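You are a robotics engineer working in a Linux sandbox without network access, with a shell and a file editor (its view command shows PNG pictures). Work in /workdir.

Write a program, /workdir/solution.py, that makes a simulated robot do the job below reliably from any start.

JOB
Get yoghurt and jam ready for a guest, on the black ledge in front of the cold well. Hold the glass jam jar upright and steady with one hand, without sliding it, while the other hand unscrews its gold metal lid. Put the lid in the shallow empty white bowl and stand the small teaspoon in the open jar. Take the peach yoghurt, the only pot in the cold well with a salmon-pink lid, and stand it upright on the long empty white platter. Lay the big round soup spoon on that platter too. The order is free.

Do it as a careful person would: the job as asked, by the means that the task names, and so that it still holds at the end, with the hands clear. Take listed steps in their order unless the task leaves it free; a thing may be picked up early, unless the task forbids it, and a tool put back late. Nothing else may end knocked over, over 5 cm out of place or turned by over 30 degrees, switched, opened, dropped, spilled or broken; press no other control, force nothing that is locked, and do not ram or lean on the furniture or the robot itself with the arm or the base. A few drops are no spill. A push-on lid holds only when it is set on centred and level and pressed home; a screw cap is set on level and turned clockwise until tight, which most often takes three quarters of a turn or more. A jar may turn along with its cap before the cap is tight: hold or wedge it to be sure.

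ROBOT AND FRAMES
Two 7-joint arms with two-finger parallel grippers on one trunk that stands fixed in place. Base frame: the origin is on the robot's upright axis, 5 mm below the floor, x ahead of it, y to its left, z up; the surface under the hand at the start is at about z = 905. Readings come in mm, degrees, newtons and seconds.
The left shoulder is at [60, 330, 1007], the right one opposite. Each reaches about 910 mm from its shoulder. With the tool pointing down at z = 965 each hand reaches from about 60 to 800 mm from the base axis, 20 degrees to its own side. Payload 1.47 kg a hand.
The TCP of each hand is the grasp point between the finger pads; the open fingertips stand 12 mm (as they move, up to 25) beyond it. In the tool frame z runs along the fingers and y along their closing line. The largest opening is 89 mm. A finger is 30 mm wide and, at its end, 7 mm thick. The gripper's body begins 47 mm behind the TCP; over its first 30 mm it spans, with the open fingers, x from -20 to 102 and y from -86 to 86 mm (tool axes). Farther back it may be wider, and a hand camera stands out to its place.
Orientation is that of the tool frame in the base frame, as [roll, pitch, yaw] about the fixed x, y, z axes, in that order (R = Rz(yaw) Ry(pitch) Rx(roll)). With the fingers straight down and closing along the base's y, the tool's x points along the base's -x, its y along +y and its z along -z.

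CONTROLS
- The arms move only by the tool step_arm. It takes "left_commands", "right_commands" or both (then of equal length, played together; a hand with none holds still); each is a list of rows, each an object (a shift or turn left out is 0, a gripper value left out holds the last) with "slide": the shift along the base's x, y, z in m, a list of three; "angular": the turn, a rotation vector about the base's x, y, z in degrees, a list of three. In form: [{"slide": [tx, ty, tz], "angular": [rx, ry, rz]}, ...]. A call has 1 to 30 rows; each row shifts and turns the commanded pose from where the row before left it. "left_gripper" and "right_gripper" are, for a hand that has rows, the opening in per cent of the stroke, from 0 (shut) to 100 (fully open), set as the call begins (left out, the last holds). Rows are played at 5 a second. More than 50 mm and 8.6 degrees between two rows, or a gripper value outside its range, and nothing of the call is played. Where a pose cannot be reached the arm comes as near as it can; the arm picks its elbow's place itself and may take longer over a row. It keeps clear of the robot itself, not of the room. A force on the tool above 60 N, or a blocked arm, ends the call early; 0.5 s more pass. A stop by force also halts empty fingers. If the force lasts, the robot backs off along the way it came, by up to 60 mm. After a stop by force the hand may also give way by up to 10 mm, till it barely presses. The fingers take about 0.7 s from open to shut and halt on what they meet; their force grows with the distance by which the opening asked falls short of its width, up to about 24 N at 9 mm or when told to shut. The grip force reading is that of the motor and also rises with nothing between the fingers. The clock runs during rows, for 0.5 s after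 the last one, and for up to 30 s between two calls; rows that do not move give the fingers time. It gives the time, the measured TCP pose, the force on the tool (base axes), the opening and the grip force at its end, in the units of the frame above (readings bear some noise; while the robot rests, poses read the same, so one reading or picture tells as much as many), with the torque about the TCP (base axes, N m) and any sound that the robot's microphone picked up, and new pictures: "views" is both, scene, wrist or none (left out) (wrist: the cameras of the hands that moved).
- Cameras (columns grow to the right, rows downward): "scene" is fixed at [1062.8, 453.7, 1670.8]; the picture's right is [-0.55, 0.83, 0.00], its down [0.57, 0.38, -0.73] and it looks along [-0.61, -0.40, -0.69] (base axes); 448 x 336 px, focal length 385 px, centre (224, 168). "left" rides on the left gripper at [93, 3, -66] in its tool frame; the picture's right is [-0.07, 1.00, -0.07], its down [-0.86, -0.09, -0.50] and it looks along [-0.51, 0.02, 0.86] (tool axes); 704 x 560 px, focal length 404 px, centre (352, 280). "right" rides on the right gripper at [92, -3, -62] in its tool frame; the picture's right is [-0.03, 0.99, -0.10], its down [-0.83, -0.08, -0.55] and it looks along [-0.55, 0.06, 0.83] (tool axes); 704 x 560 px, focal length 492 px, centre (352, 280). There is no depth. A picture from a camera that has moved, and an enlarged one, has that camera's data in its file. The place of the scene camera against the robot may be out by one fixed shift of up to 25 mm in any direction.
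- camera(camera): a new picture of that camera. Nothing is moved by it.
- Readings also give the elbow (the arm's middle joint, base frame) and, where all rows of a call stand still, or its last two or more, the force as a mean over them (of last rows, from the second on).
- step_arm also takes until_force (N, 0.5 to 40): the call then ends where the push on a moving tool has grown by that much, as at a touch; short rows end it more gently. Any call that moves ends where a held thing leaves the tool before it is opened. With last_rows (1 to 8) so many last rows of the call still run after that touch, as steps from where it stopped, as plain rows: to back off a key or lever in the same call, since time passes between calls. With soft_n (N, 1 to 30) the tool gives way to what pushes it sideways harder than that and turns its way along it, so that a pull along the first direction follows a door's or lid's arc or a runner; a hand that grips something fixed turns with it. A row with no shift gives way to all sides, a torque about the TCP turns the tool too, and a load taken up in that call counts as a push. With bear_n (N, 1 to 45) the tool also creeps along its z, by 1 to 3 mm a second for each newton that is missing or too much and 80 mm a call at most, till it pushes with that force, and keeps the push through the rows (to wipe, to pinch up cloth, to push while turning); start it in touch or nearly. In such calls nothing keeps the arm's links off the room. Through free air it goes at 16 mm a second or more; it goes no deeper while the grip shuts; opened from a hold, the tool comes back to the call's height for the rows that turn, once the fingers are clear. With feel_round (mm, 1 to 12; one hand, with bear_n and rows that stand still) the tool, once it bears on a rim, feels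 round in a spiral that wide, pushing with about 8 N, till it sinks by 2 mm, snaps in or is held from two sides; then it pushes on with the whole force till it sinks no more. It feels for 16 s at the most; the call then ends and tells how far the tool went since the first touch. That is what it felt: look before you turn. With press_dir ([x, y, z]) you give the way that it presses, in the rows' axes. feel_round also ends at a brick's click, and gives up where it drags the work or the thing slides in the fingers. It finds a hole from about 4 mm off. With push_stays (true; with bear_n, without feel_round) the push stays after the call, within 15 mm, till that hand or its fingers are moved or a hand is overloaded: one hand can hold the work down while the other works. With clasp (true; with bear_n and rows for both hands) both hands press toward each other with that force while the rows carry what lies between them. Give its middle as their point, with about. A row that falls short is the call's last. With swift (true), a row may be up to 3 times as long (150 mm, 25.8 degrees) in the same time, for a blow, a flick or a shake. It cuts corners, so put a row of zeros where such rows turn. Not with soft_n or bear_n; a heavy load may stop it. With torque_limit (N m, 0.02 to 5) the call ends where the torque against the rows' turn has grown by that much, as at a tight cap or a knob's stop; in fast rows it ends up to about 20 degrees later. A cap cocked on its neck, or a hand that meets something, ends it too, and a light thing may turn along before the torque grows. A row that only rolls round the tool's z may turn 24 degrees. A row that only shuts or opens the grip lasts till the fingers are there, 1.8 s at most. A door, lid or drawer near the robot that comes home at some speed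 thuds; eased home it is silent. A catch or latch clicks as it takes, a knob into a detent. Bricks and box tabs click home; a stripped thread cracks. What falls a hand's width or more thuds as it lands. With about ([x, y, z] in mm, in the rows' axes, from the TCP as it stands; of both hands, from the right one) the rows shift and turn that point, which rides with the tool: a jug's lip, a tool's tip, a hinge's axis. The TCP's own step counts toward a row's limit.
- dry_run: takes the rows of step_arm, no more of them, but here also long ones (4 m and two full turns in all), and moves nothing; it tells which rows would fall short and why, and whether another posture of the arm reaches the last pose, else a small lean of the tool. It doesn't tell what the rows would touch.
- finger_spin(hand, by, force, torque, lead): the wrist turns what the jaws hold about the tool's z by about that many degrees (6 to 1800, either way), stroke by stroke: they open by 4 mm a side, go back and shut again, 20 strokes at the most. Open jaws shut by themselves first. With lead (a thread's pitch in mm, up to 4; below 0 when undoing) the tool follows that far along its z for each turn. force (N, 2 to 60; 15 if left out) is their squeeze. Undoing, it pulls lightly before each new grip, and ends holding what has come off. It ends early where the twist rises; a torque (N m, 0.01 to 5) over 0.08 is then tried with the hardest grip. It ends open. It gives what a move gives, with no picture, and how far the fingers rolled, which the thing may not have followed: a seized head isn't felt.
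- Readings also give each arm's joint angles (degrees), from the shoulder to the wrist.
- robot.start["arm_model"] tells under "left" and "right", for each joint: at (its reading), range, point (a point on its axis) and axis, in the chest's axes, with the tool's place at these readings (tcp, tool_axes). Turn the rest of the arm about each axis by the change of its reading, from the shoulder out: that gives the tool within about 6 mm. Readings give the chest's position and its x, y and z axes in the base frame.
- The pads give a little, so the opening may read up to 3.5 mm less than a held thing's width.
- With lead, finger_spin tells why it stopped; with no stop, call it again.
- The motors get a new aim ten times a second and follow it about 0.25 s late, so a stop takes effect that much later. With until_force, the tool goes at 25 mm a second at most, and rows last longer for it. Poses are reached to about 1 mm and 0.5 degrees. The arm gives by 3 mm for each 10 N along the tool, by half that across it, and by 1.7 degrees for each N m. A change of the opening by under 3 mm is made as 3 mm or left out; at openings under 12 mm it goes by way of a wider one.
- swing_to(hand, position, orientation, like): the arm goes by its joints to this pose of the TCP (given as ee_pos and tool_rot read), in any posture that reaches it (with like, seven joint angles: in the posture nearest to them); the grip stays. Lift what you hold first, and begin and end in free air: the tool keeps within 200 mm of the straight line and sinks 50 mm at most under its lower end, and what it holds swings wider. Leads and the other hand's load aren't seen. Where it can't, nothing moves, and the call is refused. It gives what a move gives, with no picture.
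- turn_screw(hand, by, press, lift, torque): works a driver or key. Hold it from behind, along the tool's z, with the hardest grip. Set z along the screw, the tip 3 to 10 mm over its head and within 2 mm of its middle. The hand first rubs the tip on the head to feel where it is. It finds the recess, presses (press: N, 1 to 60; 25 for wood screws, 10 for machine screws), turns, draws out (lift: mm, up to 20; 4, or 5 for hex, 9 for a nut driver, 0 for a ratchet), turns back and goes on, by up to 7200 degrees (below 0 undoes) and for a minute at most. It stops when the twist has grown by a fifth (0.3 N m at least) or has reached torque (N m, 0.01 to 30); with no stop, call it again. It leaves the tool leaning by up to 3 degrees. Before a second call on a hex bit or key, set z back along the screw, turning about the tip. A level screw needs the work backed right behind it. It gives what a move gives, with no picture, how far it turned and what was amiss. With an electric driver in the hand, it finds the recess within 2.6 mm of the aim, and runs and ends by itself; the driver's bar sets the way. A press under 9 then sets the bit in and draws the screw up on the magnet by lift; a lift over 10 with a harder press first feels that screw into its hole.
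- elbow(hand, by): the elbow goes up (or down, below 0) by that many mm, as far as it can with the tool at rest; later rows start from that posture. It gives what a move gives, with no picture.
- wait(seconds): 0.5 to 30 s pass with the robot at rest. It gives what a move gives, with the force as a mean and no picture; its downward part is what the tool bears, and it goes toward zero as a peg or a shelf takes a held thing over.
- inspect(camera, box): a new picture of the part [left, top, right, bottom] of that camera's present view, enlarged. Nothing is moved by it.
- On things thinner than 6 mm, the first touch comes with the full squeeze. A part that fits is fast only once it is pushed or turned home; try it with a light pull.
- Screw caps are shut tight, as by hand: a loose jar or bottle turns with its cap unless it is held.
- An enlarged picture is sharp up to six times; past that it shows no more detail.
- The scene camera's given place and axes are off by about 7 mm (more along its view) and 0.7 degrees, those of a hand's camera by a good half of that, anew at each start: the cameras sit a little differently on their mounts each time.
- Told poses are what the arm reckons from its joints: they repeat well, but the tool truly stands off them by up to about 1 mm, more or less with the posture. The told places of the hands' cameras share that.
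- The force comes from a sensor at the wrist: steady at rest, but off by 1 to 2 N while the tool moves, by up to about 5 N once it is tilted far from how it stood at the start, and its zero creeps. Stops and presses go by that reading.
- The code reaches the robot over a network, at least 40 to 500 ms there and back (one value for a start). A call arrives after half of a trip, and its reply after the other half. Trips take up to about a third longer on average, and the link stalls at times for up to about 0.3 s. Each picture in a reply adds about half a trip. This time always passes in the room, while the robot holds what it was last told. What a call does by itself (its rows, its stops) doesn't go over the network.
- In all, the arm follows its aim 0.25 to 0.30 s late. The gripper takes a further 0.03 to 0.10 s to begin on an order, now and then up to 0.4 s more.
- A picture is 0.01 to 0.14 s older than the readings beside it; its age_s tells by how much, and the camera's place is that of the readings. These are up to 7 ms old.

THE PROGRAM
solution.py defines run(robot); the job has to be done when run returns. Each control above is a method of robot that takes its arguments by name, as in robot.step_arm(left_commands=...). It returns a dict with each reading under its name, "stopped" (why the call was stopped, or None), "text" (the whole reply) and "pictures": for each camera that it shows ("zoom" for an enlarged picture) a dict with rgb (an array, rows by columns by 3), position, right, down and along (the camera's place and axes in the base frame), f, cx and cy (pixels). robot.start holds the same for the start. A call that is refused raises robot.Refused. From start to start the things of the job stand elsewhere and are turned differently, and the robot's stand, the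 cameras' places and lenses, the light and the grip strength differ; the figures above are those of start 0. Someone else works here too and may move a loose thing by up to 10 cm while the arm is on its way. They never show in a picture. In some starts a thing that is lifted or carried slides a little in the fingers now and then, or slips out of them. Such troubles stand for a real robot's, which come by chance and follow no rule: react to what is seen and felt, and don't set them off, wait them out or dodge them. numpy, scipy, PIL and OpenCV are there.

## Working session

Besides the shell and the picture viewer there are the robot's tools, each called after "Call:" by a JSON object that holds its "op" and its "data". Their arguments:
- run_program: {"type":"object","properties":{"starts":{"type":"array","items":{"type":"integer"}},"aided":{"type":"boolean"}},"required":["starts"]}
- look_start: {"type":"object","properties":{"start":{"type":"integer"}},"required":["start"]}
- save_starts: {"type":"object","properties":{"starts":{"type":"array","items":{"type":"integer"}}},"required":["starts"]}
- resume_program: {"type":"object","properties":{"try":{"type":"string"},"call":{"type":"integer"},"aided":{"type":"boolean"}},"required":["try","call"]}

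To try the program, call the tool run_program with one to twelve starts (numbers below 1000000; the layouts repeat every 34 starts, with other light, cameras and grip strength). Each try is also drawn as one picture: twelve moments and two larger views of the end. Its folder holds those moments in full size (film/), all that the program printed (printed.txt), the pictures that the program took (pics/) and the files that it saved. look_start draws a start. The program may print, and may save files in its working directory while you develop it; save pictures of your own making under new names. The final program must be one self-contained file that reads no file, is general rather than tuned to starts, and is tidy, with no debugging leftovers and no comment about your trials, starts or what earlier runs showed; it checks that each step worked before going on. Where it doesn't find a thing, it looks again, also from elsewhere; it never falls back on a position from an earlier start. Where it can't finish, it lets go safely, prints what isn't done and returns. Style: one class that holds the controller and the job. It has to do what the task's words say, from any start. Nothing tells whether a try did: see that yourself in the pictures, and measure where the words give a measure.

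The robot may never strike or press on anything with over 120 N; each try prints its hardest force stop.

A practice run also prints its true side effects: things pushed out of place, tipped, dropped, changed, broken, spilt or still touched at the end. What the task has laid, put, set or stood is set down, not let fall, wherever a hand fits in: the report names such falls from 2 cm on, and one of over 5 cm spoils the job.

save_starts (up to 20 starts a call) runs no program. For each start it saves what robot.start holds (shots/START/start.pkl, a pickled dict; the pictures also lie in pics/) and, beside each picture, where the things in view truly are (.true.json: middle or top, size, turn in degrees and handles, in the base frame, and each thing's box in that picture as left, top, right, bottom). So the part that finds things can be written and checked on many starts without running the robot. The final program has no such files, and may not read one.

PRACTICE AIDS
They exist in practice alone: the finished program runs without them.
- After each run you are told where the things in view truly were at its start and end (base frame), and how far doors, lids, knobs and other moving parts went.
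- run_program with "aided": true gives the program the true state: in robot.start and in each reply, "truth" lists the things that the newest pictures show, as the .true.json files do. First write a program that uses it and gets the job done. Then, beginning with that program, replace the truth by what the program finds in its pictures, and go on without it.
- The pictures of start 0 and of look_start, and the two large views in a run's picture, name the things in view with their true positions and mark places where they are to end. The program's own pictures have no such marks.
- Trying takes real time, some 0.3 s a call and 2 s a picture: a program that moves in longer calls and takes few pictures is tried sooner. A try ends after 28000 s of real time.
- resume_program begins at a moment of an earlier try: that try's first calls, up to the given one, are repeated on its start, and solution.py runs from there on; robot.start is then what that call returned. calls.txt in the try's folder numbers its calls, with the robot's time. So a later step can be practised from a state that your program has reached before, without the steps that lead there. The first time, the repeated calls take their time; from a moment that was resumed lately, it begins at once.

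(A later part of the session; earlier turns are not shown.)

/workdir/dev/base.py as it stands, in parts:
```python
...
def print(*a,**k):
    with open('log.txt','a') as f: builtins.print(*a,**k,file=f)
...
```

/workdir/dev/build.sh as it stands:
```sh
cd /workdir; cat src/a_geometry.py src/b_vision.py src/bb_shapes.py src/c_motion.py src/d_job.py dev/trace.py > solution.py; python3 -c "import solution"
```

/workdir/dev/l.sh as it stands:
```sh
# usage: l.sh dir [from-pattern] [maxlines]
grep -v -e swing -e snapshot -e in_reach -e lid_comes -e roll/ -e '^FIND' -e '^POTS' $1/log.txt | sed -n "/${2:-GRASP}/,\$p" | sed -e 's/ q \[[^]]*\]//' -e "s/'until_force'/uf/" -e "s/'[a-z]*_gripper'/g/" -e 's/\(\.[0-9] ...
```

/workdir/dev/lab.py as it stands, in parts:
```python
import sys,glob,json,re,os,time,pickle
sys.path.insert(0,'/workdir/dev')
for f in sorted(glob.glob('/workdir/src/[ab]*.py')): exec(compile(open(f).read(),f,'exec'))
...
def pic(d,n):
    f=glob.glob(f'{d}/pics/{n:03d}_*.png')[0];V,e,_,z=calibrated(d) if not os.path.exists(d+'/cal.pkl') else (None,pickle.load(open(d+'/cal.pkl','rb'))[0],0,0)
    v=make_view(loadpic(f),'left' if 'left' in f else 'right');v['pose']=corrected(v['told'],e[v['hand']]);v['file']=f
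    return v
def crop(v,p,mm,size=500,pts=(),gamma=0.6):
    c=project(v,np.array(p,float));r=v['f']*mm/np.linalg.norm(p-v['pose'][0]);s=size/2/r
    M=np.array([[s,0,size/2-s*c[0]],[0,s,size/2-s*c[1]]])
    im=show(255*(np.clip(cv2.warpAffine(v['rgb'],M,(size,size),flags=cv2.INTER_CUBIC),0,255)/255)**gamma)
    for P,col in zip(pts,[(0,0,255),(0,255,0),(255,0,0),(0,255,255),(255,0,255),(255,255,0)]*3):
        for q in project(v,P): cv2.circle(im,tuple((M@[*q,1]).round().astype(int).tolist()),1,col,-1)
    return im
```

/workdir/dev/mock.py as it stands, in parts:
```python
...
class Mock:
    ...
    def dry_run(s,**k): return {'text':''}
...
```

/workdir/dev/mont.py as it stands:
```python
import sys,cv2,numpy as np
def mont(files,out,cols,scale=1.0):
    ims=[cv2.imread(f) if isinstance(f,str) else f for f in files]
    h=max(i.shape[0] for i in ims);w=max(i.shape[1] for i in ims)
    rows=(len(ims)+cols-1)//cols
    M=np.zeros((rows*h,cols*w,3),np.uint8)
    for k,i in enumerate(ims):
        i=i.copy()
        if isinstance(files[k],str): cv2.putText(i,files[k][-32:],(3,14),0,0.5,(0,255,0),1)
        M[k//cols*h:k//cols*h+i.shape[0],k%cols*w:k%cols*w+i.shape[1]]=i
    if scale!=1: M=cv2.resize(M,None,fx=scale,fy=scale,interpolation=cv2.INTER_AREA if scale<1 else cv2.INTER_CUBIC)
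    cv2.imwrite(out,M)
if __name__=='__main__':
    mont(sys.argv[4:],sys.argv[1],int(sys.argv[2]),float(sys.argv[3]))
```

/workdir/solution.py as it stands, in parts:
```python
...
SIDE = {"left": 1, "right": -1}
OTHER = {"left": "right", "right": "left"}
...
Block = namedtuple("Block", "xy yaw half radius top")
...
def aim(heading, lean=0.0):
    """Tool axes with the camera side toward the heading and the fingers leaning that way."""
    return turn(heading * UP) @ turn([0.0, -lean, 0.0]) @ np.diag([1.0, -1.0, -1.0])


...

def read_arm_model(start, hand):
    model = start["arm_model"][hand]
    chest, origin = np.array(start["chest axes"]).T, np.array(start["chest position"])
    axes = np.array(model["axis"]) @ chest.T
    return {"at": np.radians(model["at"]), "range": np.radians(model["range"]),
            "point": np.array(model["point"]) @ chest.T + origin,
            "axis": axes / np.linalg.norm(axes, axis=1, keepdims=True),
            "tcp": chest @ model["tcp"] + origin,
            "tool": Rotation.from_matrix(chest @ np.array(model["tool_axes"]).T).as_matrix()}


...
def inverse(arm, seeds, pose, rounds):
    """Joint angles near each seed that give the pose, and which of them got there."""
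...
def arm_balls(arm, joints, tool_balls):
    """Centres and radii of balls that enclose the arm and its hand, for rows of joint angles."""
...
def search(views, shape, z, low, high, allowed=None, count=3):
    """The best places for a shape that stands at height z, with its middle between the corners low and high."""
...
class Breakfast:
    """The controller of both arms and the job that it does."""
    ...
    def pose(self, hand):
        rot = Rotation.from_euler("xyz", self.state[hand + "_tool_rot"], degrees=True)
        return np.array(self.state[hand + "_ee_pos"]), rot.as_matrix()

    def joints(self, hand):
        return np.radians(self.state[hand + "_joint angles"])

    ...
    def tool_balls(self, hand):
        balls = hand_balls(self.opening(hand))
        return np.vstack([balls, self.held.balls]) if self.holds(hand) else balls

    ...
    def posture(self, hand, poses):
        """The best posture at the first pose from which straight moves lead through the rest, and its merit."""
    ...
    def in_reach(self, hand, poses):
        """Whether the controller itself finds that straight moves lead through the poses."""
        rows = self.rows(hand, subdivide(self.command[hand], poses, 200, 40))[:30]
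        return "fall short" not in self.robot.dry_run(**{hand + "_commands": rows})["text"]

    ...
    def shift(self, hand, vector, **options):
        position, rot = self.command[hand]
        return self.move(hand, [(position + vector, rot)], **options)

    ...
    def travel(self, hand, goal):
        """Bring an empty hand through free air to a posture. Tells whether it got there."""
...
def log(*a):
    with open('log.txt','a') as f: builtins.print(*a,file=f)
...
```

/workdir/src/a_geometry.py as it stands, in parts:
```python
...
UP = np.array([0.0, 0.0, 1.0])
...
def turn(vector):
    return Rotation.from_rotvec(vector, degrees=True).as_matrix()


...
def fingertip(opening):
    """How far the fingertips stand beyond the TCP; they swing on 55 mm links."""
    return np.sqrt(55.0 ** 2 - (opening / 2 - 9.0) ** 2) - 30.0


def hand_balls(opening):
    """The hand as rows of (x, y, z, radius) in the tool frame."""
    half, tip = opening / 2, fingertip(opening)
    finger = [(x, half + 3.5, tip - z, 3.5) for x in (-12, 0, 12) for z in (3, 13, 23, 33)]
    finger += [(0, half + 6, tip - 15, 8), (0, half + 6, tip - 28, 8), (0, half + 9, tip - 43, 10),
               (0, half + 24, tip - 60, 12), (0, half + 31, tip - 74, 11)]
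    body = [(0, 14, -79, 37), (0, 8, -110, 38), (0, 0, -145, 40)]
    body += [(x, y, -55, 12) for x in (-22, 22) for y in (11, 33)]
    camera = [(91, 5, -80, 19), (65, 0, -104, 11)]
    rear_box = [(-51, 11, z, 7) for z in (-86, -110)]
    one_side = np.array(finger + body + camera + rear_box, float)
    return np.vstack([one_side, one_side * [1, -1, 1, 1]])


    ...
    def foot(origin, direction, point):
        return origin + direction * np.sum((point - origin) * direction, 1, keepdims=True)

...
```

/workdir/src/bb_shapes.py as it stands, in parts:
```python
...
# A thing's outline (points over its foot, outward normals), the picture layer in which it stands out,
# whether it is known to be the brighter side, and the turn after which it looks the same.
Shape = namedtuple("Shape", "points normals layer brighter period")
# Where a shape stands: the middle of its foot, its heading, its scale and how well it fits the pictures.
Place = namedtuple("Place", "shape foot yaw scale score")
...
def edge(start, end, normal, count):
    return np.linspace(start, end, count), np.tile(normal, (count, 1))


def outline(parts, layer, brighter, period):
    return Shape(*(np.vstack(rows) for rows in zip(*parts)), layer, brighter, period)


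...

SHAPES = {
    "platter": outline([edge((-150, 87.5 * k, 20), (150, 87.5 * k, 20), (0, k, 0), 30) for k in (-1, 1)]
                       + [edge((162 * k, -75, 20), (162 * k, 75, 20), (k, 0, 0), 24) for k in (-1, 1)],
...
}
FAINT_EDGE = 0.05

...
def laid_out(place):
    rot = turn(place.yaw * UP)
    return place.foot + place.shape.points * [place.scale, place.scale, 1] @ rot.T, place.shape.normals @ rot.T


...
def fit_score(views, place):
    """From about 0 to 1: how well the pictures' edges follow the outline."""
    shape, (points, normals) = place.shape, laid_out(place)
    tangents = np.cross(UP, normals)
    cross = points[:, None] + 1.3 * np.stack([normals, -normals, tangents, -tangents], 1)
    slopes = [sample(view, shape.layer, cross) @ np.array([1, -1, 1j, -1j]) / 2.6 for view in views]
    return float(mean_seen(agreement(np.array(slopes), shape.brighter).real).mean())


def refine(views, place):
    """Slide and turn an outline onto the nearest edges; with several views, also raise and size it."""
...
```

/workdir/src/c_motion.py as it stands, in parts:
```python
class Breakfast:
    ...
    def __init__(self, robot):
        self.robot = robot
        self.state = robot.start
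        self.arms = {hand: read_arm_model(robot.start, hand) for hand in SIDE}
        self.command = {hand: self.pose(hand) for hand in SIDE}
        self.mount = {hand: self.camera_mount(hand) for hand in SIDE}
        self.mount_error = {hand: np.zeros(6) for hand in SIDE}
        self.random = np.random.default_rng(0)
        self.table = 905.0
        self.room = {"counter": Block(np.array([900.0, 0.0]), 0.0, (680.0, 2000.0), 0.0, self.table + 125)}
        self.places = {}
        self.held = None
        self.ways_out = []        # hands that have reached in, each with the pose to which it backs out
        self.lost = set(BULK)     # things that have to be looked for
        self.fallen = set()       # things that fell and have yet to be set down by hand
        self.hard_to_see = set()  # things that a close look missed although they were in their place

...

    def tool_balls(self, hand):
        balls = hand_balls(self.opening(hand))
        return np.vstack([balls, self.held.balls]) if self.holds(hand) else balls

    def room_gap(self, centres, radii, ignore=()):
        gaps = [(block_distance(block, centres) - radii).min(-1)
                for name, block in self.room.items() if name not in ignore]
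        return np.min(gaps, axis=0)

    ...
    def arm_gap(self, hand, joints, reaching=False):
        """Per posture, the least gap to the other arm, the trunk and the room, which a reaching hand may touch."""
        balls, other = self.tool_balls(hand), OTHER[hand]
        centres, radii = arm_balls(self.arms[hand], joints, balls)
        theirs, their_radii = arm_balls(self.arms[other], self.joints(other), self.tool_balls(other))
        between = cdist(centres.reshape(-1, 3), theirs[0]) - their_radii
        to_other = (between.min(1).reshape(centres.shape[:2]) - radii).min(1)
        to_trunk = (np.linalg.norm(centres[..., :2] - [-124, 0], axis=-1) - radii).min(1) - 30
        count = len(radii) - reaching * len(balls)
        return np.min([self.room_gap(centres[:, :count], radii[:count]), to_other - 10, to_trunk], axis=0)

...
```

View /workdir/runs/009_start7/film.png

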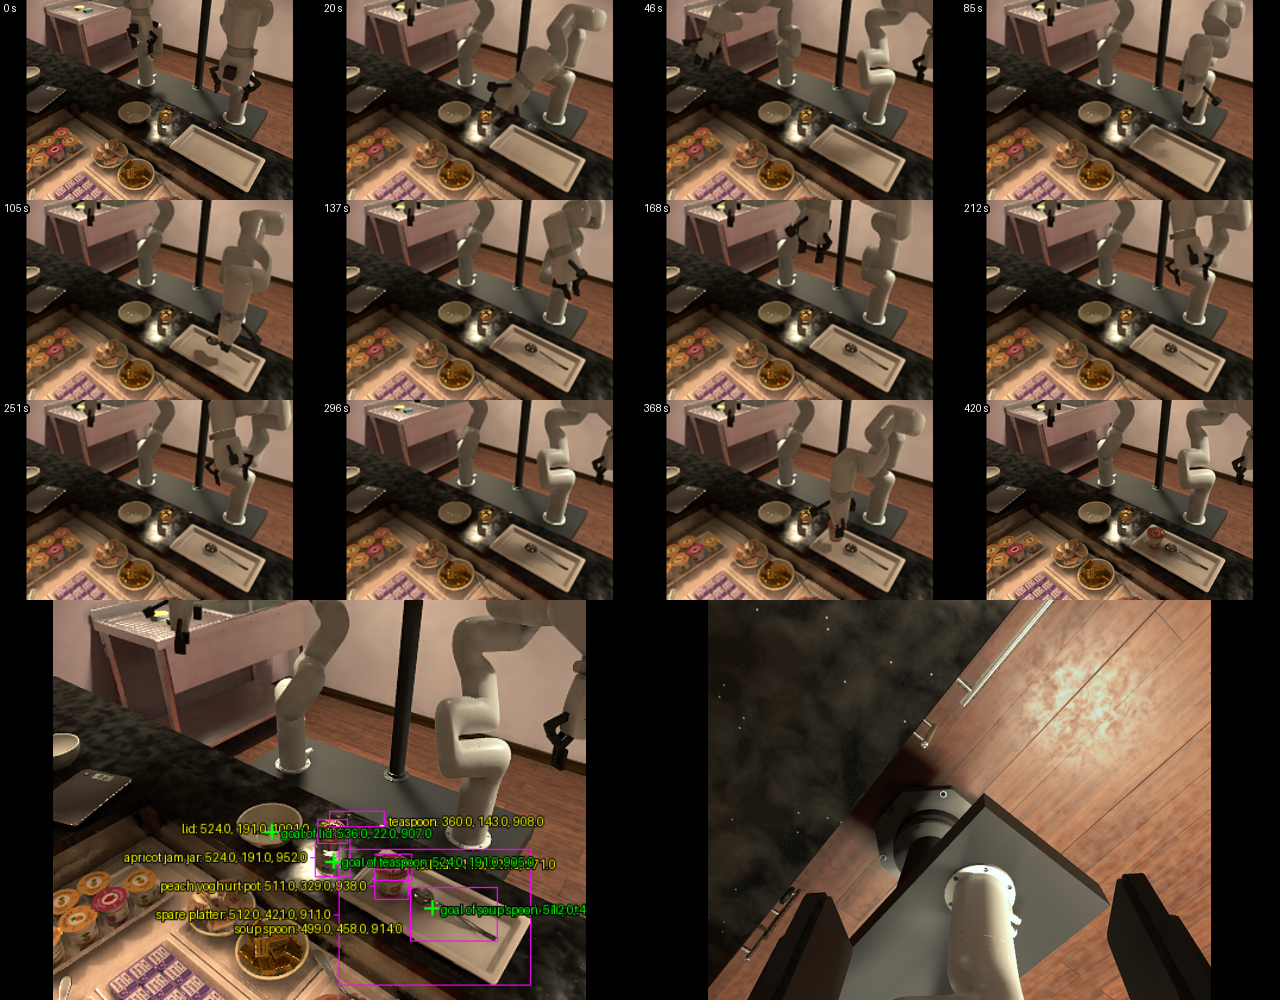

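```bash
cd /workdir && sh dev/build.sh && cat >> solution.py <<'EOF'

def run(robot):
    import re
    b=Breakfast.__new__(Breakfast)
    b.robot=robot;b.state=robot.start
    import pickle
    st=robot.start
    if 'arm_model' not in st:
        print('no model');return
    b.arms={h:read_arm_model(st,h) for h in SIDE};b.command={h:b.pose(h) for h in SIDE};b.held=None
    b.random=np.random.default_rng(0);b.table=900;b.room={"counter": Block(np.array([900.0, 0.0]), 0.0, (680.0, 2000.0), 0.0, 1010)}
    def probe(h,ds):
        for d in ds:
            d=np.array(d,float);d/=np.linalg.norm(d)
            t=robot.dry_run(**{h+'_commands':[{'slide':(d*0.012).tolist()}]*30})['text']
            m=re.search(r'row (\d+): (the arm would meet[^;]*); short by ([\d.]+)',t)
            if not m: log(d.round(1),t[:100].replace('\n',' '));continue
            k=int(m.group(1));p,r=b.command[h];q=b.joints(h)
            for s in np.linspace(0,k*12-float(m.group(3)),30): q=inverse(b.arms[h],q,(p+d*s,r),10)[0][0]
            c,rr=arm_balls(b.arms[h],q,b.tool_balls(h));c2,r2=arm_balls(b.arms[OTHER[h]],b.joints(OTHER[h]),b.tool_balls(OTHER[h]))
            D=cdist(c[0],c2[0])-rr[:,None]-r2;i,j=np.unravel_index(D.argmin(),D.shape)
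            log(d.round(1),k,m.group(2)[19:],'gap',D.min().round(),i,j,c[0][i].round(),c2[0][j].round())
    probe('right',[(0,0,-1),(-1,0,0),(-1,1,0),(0,1,0),(-1,1,1),(-1,0.5,2),(-1,0.5,-1),(-1,0.5,-2),(0,1,-1),(-1,1,3),(-1,2,3),(-.3,2,2)])
    b.shift('right',[60,-80,120])
    for P in ([450,330,1150],[450,300,1000]):
        b.travel('left',b.posture('left',[(np.array(P,float)+[0,100,60],aim(0,0))])[0])
        log('left at',b.pose('left')[0])
        probe('right',[(0,1,0),(-1,1,0),(-1,2,0),(0,1,1),(-1,2,2),(0,1,2),(-1,1,1),(-1,2,3)])
EOF
grep -n "^7[4-7] " runs/009_start7/calls.txt | cut -c1-150
```

```text
74:74 143.6 s swing_to
75:75 146.8 s swing_to
76:76 149.1 s swing_to
77:77 151.8 s step_arm
```

Call:
{"op": "resume_program", "data": {"try": "009_start7", "call": 76, "aided": true}}

```text
start 7: the program ran to its end; ended at 167 s after 31 calls; force stops 0; side effects: none; picture: runs/011_start7/film.png
truly, at the start (base frame, mm): apricot jam jar middle [524.0, 191.0, 952.0], turned 24.0 degrees; lid middle [524.0, 191.0, 1001.0], turned 45.0 degrees; spare bowl top [536.0, 22.0, 907.0], turned 0.0 degrees; teaspoon middle [360.0, 143.0, 908.0], turned -70.0 degrees; jam top [524.0, 191.0, 905.0], turned 24.0 degrees; peach yoghurt pot middle [772.0, -247.0, 804.0], turned -19.0 degrees; spare platter middle [512.0, 421.0, 911.0], turned -91.0 degrees; soup spoon middle [365.0, 399.0, 910.0], turned -90.0 degrees; spare bowl middle [536.0, 22.0, 926.0], turned 0.0 degrees; fridge switch middle [334.0, -59.0, 793.0], turned to 10.0 degrees (shut -10.0, open 10.0); fridge thermostat middle [326.0, -144.0, 791.0], turned to -25.0 degrees (shut -75.0, open 75.0); serving fork middle [684.0, 337.0, 784.0], turned -108.0 degrees
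truly, at the end (base frame, mm): apricot jam jar middle [524.0, 191.0, 952.0], turned 24.0 degrees; lid middle [524.0, 191.0, 1001.0], turned 45.0 degrees; spare bowl top [536.0, 22.0, 907.0], turned 0.0 degrees; teaspoon middle [360.0, 143.0, 908.0], turned -70.0 degrees; jam top [524.0, 191.0, 905.0], turned 24.0 degrees; peach yoghurt pot middle [772.0, -247.0, 804.0], turned -19.0 degrees; spare platter middle [512.0, 421.0, 911.0], turned -91.0 degrees; soup spoon middle [499.0, 458.0, 914.0], turned -91.0 degrees; spare bowl middle [536.0, 22.0, 926.0], turned 0.0 degrees; serving fork middle [684.0, 337.0, 784.0], turned -108.0 degrees; foil lid middle [684.0, 67.0, 826.0], its own corners [[663.0, 86.0, 820.0], [668.0, 41.0, 817.0], [704.0, 48.0, 833.0], [697.0, 91.0, 835.0]], 100% lying open; foil lid middle [684.0, 37.0, 832.0], its own corners [[660.0, 36.0, 817.0], [675.0, 20.0, 856.0], [709.0, 38.0, 847.0], [693.0, 53.0, 810.0]], 64% lying open; cream cheese portion middle [687.0, 68.0, 819.0], turned -81.0 degrees; cream cheese portion middle [687.0, 30.0, 828.0], turned -44.0 degrees; foil lid middle [664.0, -5.0, 828.0], its own corners [[635.0, -9.0, 830.0], [673.0, -33.0, 837.0], [692.0, -1.0, 826.0], [655.0, 21.0, 820.0]], 100% lying open; butter portion middle [696.0, 186.0, 821.0], turned -47.0 degrees
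truly, parts that move: fridge switch turns from -10 (shut) to 10 (open) degrees: 10 at the start, 10 to 10 on the way, 10 at the end; fridge thermostat turns from -75 (shut) to 75 (open) degrees: -25 at the start, -25 to -25 on the way, -25 at the end
```

```bash
cd /workdir && cat runs/011_start7/log.txt runs/011_start7/printed.txt
```

```text
[ 0.  0. -1.] 4 the other arm gap 59.0 15 0 [ 212.  275. 1039.] [  60.  330. 1007.]
[-1.  0.  0.] 2 the other arm gap 62.0 15 0 [ 200.  275. 1080.] [  60.  330. 1007.]
[-0.7  0.7  0. ] 2 the other arm gap 59.0 15 0 [ 201.  286. 1080.] [  60.  330. 1007.]
[0. 1. 0.] right hand would fall short: row 9, 10, 11, 12, 13, 14, 15, 16, 17, 18, 19, 20, 21, 22, 23, 24, 25, 
[-0.6  0.6  0.6] 4 the other arm gap 51.0 14 2 [ 163.  216. 1092.] [  24.  292. 1078.]
[-0.4  0.2  0.9] 20 the other arm gap -52.0 11 6 [  81.  185. 1271.] [  24.  185. 1275.]
[-0.7  0.3 -0.7] 2 the other arm gap 58.0 15 0 [ 203.  279. 1070.] [  60.  330. 1007.]
[-0.4  0.2 -0.9] 2 the other arm gap 59.0 15 0 [ 205.  278. 1066.] [  60.  330. 1007.]
[ 0.   0.7 -0.7] 4 the other arm gap 55.0 15 0 [ 212.  302. 1052.] [  60.  330. 1007.]
[-0.3  0.3  0.9] right hand would fall short: row 18, 19, 20, 21, 22, 23, 24, 25, 26, 27, 28, 29, 30 (row 18: the arm
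[-0.3  0.5  0.8] right hand would fall short: row 14, 15, 16, 17, 18, 19, 20, 21, 22, 23, 24, 25, 26, 27, 28, 29, 30 
[-0.1  0.7  0.7] right hand would fall short: row 11, 12, 13, 14, 15, 16, 17, 18, 19, 20, 21, 22, 23, 24, 25, 26, 27,
left at [ 449.3  431.  1210. ]
[0. 1. 0.] right hand would fall short: row 12, 13, 14, 15, 16, 17, 18, 19, 20, 21, 22, 23, 24, 25, 26, 27, 28,
[-0.7  0.7  0. ] 15 the other arm gap -27.0 12 6 [ 141.  251. 1256.] [  87.  260. 1305.]
[-0.4  0.9  0. ] right hand would fall short: row 16, 17, 18, 19, 20, 21, 22, 23, 24, 25, 26, 27, 28, 29, 30 (row 16:
[0.  0.7 0.7] right hand would fall short: row 13, 14, 15, 16, 17, 18, 19, 20, 21, 22, 23, 24, 25, 26, 27, 28, 29,
[-0.3  0.7  0.7] right hand would fall short: row 15, 16, 17, 18, 19, 20, 21, 22, 23, 24, 25, 26, 27, 28, 29, 30 (row
[0.  0.4 0.9] right hand would fall short: row 15, 16, 17, 18, 19, 20, 21, 22, 23, 24, 25, 26, 27, 28, 29, 30 (row
[-0.6  0.6  0.6] 16 the other arm gap -36.0 13 6 [ 144.  230. 1301.] [  87.  260. 1305.]
[-0.3  0.5  0.8] right hand would fall short: row 16, 17, 18, 19, 20, 21, 22, 23, 24, 25, 26, 27, 28, 29, 30 (row 16:
left at [ 450.   400.2 1060.5]
[0. 1. 0.] right hand would fall short: row 12, 13, 14, 15, 16, 17, 18, 19, 20, 21, 22, 23, 24, 25, 26, 27, 28,
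[-0.7  0.7  0. ] 17 the other arm gap -1.0 12 6 [ 128.  261. 1254.] [  43.  248. 1302.]
[-0.4  0.9  0. ] right hand would fall short: row 16, 17, 18, 19, 20, 21, 22, 23, 24, 25, 26, 27, 28, 29, 30 (row 16:
[0.  0.7 0.7] right hand would fall short: row 13, 14, 15, 16, 17, 18, 19, 20, 21, 22, 23, 24, 25, 26, 27, 28, 29,
[-0.3  0.7  0.7] 12 the other arm gap -7.0 15 9 [ 228.  282. 1288.] [ 210.  355. 1343.]
[0.  0.4 0.9] right hand would fall short: row 15, 16, 17, 18, 19, 20, 21, 22, 23, 24, 25, 26, 27, 28, 29, 30 (row
[-0.6  0.6  0.6] 12 the other arm gap 2.0 15 9 [ 191.  276. 1281.] [ 210.  355. 1343.]
[-0.3  0.5  0.8] 13 the other arm gap -9.0 15 9 [ 234.  271. 1315.] [ 210.  355. 1343.]
```

```bash
cd /workdir && sh dev/build.sh; ls runs/009_start0/pics | grep png | tail -12 | tr '\n' ' '; ls runs/009_start11/pics | grep png | tail -7 | tr '\n' ' '; python3 dev/mont.py /tmp/m.png 4 0.5 $(ls runs/009_start0/pics/*.png | tail -6) $(ls runs/009_start11/pics/*.png | tail -6); W=200 sh dev/l.sh runs/009_start11 "GRASP teaspoon" 60 | tail -32
```

```text
231_left.png 238_left.png 244_left.png 250_left.png 255_left.png 262_right.png 271_right.png 276_left.png 282_left.png 288_left.png 298_left.png 302_left.png 235_right.png 244_right.png 249_left.png 255_left.png 261_left.png 270_right.png 276_right.png 206 take_flat/feel_down/move r 15 {uf: 3} t 353.1 [450.9,-322.3,926.6] [-180,0,-83] F [-0.2,-0.1,0.6] w 28.3 0.0  stopped in row 7 (right hand): the force on the tool changed by as much as was asked; 
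FELT teaspoon 1.2
207 take_flat/shift/move r 1  t 353.9 [451.0,-322.3,926.6] [-180,0,-83] F [-0.1,0.1,0.3] w 28.3 0.0   
CONFIRM teaspoon [-0.  -2.1 -0. ] 0.3 0.76 seen 0.7
NOTE teaspoon [ 444.3 -270.5  900.6] 96.9 0.99 0.54
210 take_flat/close_on/grip r 1 {g: 0.0} t 356.4 [450.9,-322.3,927.8] [-180,0,-83] F [-0.2,0.0,2.6] w 8.8 27.5   
      TRUE tea [445,-269,911] 96.0 3 [900.0,922.0] [[447.0,-288.0,910.0]]
CONFIRM jar [ 0.8 -0.1  0. ] 0.0 0.41 seen 1.0
NOTE jar [ 275.5 -169.   901.9] 0.0 1.00 0.41
CARRY teaspoon right 15 3 [ 272. -167. 1026.] -31 top 249
216 deliver/carry/move r 5  t 370.2 [450.1,-322.6,959.7] [-180,0,-83] F [-0.2,0.1,0.0] w 8.8 27.4   
      TRUE tea [444,-269,944] 95.0 3 [932.0,955.0] [[446.0,-288.0,942.0]]
217 deliver/carry/move r 23  t 376.2 [271.4,-165.9,1150.9] [-178,-78,-32] F [-0.7,0.3,-0.1] w 8.8 27.9   
      TRUE tea [276,-168,1094] 144.0 75 [1025.0,1164.0] [[280.0,-171.0,1113.0]]
CONFIRM jar [ 0.  -0.3  0. ] -0.0 0.29 seen 0.88
NOTE jar [ 275.5 -169.3  901.9] 0.0 1.00 0.26
220 set_down/feel_down/move r 1  t 378.5 [271.4,-166.1,1150.8] [-178,-78,-32] F [-0.6,0.3,-0.1] w 8.8 28.1   
221 set_down/feel_down/move r 21 {uf: 3} t 383.3 [271.4,-166.4,1047.4] [-178,-78,-32] F [-0.5,0.5,-0.3] w 8.8 27.5   
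      TRUE tea [275,-168,991] 144.0 75 [921.0,1060.0] [[280.0,-172.0,1009.0]]
222 set_down/feel_down/move r 7 {uf: 3} t 385.3 [271.6,-166.2,1031.0] [-178,-78,-32] F [-0.4,0.5,0.0] w 8.8 27.6   
      TRUE tea [275,-168,974] 144.0 74 [905.0,1044.0] [[280.0,-172.0,993.0]]
223 set_down/feel_down/move r 15 {uf: 3} t 387.7 [271.4,-166.1,1024.5] [-178,-78,-32] F [-0.5,0.6,0.1] w 8.8 27.1  stopped in row 9 (right hand): the force on the tool changed by as much as was asked;
      TRUE jar [274,-166,953] 163.0 0 [901.0,1004.0] 
      TRUE tea [272,-166,970] 145.0 69 [902.0,1038.0] [[278.0,-170.0,988.0]]
FELT jar -1.9
CONFIRM jar [-0.9  1.3 -0. ] -0.0 0.31 seen 0.22
226 deliver/set_down/grip r 1 {g: 54.83} t 390.2 [271.4,-165.9,1024.7] [-178,-78,-32] F [-0.6,0.6,0.3] w 48.4 0.1   
      TRUE tea [275,-168,968] 145.0 66 [901.0,1035.0] [[281.0,-173.0,986.0]]
NOTE teaspoon [ 285. -174.  968.] 149.2 0.99 0.54
227 set_down/back_out/move r 8  t 392.4 [203.2,-127.2,1042.1] [-180,-78,-30] F [-0.4,0.6,0.1] w 48.8 0.0   
240 run/park/grip r 1 {g: 100.0} t 414.9 [269.8,-559.6,1182.0] [-180,-10,-45] F [-0.4,0.1,-0.1] w 88.3 0.1   
cpu 35.20
```

View /tmp/m.png

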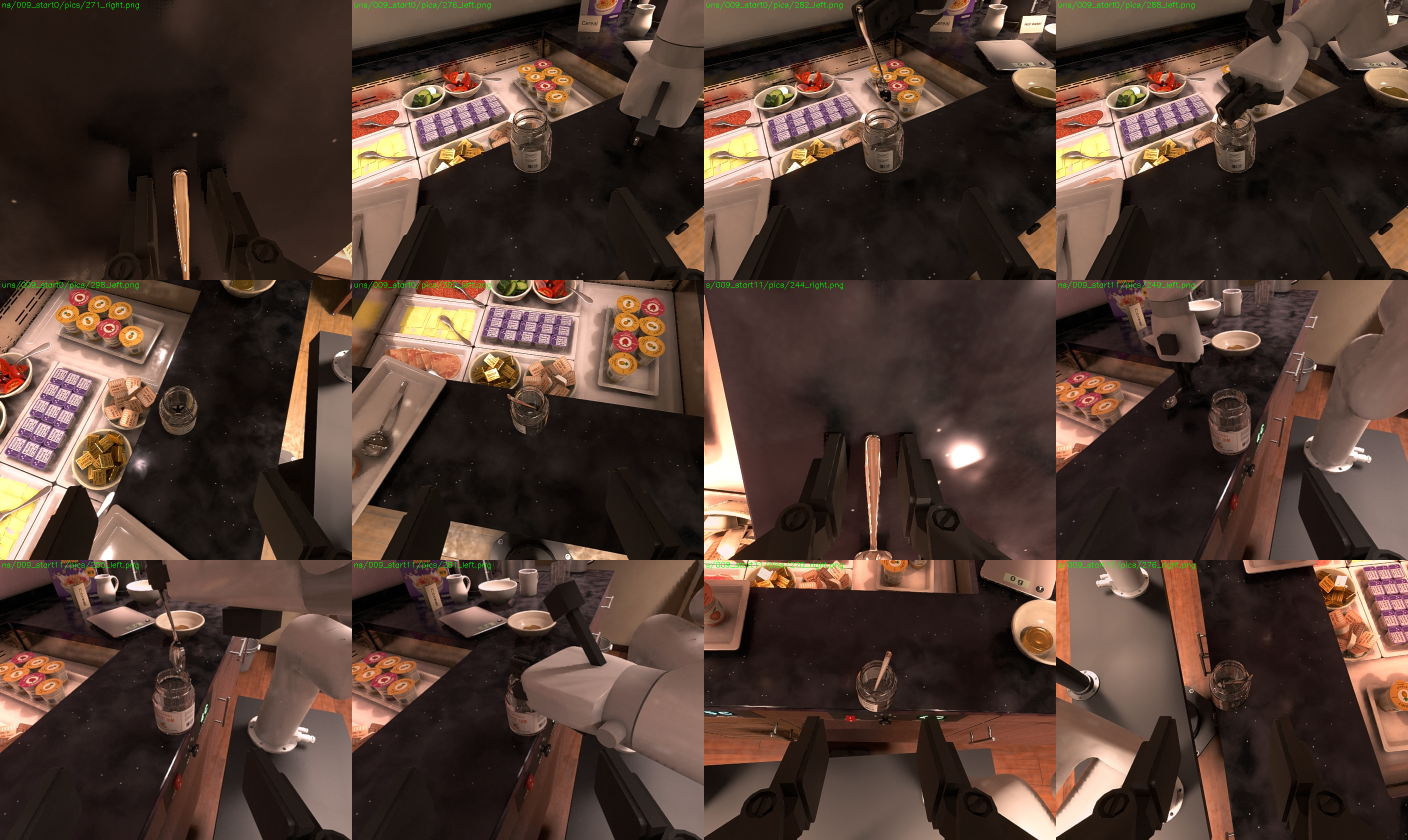

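```bash
cd /workdir && cat > dev/ed.py <<'EOF'
def sub(path,old,new,n=1):
    s=open('/workdir/'+path).read()
    assert s.count(old)==n,(path,s.count(old),old[:70])
    open('/workdir/'+path,'w').write(s.replace(old,new))
def cut(path,start,end,new):
    s=open('/workdir/'+path).read()
    assert s.count(start)==1,(path,s.count(start),start)
    i=s.index(start);j=s.index(end,i+1) if end else len(s)
    open('/workdir/'+path,'w').write(s[:i]+new+s[j:])
A,B,BB,C,D='src/a_geometry.py','src/b_vision.py','src/bb_shapes.py','src/c_motion.py','src/d_job.py'
EOF
mkdir -p bak && cp -r src bak/src_011 && python3 - <<'EOF'
import sys; sys.path.insert(0,'/workdir/dev')
from ed import *
cut(A,'    half, tip = opening / 2, fingertip(opening)','    body = [(0, 14','''    half, tip = opening / 2, fingertip(opening)
    splay = np.arcsin((half - 9.0) / 55.0) + 0.4
    finger = [(x, half + 3.5, tip - z, 3.5) for x in (-12, 0, 12) for z in (3, 13, 23, 33)]
    finger += [(0, half + 6, tip - 15, 8), (0, half + 6, tip - 28, 8), (0, half + 9, tip - 43, 10),
               (0, half + 18, tip - 53, 10), (0, half + 26, tip - 62, 11)]
    finger += [(0, 35 + link * np.sin(splay), link * np.cos(splay) - 92, 10) for link in (16, 32, 48)]
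''')
sub(C,'''        to_trunk = (np.linalg.norm(centres[..., :2] - [-124, 0], axis=-1) - radii).min(1) - 30
        count = len(radii) - reaching * len(balls)
        return np.min([self.room_gap(centres[:, :count], radii[:count]), to_other - 10, to_trunk], axis=0)''',
'''        to_shoulder = (np.linalg.norm(centres - theirs[0, 0], axis=-1) - radii).min(1) - 128
        to_trunk = (np.linalg.norm(centres[..., :2] - [-124, 0], axis=-1) - radii).min(1) - 30
        count = len(radii) - reaching * len(balls)
        return np.min([self.room_gap(centres[:, :count], radii[:count]), to_other - 10, to_shoulder, to_trunk], axis=0)''')
sub(C,'''        self.held = None
''','''        self.held = None
        self.setbacks = 0         # how often the present step has gone wrong
        self.handed_on = {}       # things put aside, each with the hand that couldn't bring it home
''')
sub(C,'''    def tool_balls(self, hand):''','''    def whim(self):
        """A random bonus for a choice; it grows with the setbacks, so that new attempts go other ways."""
        return 10 * self.setbacks * self.random.normal()

    def tool_balls(self, hand):''')
# shapes
sub(BB,'''# whether it is known to be the brighter side, and the turn after which it looks the same.
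Shape = namedtuple("Shape", "points normals layer brighter period")''','''# whether it is known to be the brighter side, the turn after which it looks the same, and the way it faces.
Shape = namedtuple("Shape", "points normals layer brighter period face", defaults=[UP])''')
sub(BB,'''SHAPES = {
''','''def tilted(shape, rot, shift=0.0):
    return shape._replace(points=shape.points @ rot.T + shift, normals=shape.normals @ rot.T, face=rot @ shape.face)


SHAPES = {
''')
sub(BB,'''FAINT_EDGE = 0.05''','''# The handle of the teaspoon as it leans on the jar's rim, over the jar's foot.
STANDING_HANDLE = tilted(outline([edge((-35, 2.7 * k, 0), (30, 4.9 * k, 0), (0, k, 0), 22) for k in (-1, 1)],
                                 "light", False, 360), turn([0, -62, 0]), [21, 0, 103])
FAINT_EDGE = 0.05''')
sub(BB,'tangents = np.cross(UP, normals)','tangents = np.cross(turn(place.yaw * UP) @ shape.face, normals)')
EOF
cat > /tmp/t.py <<'EOF'
exec(open('/workdir/dev/lab.py').read())
ims=[]
for d,ns,jar in (('runs/009_start0',(298,302),(552,44,905)),('runs/009_start11',(270,276),(274,-166,901))):
    V=[pic(d,n) for n in ns]
    sc=[fit_score(V,Place(STANDING_HANDLE,np.array(jar,float),y,1,0)) for y in range(0,360,4)]
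    y=4*int(np.argmax(sc));print(y,np.round(sc,1))
    p=refine(V,Place(STANDING_HANDLE,np.array(jar,float),y,1,0));print(p[1:],[fit_score([v],p) for v in V])
    for v in V: ims.append(crop(v,np.array(jar)+[0,0,80],80,400,[laid_out(Place(STANDING_HANDLE,np.array(jar,float),y,1,0))[0]]))
mont(ims,'/tmp/m.png',4)
EOF
python3 /tmp/t.py; grep "TRUE tea" runs/009_start0/log.txt | tail -1
```

```text
104 [-0.1 -0.  -0.  -0.1 -0.1 -0.  -0.   0.   0.1  0.1  0.1 -0.   0.1 -0.   0.1  0.   0.1 -0.   0.2  0.1  0.3  0.3  0.4  0.3  0.3  0.5  0.6  0.3  0.2  0.3  0.3  0.4  0.2  0.1  0.2  0.1  0.2  0.2  0.1
  0.2  0.2  0.2  0.3  0.1  0.1  0.1  0.2  0.1  0.1  0.1  0.2  0.2  0.2  0.2  0.2  0.2  0.2  0.1  0.   0.1  0.1  0.   0.  -0.  -0.  -0.1 -0.1 -0.1 -0.1 -0.1 -0.1 -0.   0.   0.  -0.1  0.1  0.   0.
  0.   0.  -0.1 -0.1 -0.  -0.1 -0.1 -0.1 -0.1 -0.2 -0.1 -0.2]
(array([552.8,  44.2, 905.6]), np.float64(104.09006623585341), np.float64(0.9900378332744095), 0.6044178883934944) [0.7590673941013382, 0.44976777826836684]
324 [-0.1 -0.1 -0.1 -0.  -0.1 -0.1 -0.1 -0.1 -0.1 -0.1 -0.2 -0.1 -0.1 -0.2 -0.  -0.1 -0.1 -0.1 -0.  -0.  -0.1 -0.1  0.  -0.1  0.  -0.1 -0.1 -0.  -0.  -0.   0.   0.   0.1  0.1  0.1  0.2  0.1  0.1  0.1
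  0.2  0.2  0.3  0.2  0.2  0.3  0.2  0.3  0.2  0.2  0.2  0.2  0.2  0.3  0.3  0.2  0.2  0.3  0.2  0.1  0.2  0.1  0.2  0.   0.1  0.1  0.1  0.1  0.1  0.1  0.2  0.2  0.1  0.3  0.2  0.3  0.3  0.4  0.3
  0.3  0.3  0.5  0.6  0.4  0.2  0.1  0.2  0.1  0.1 -0.1 -0.1]
(array([ 274.2, -165.7,  898.8]), np.float64(322.70501152771914), np.float64(1.000418770662474), 0.7258244043564877) [0.8884090596471608, 0.5632390232421364]
      TRUE tea [552, 45, 972] -77.0 65 [905.0, 1039.0] [[550.0, 53.0, 989.0]]
```

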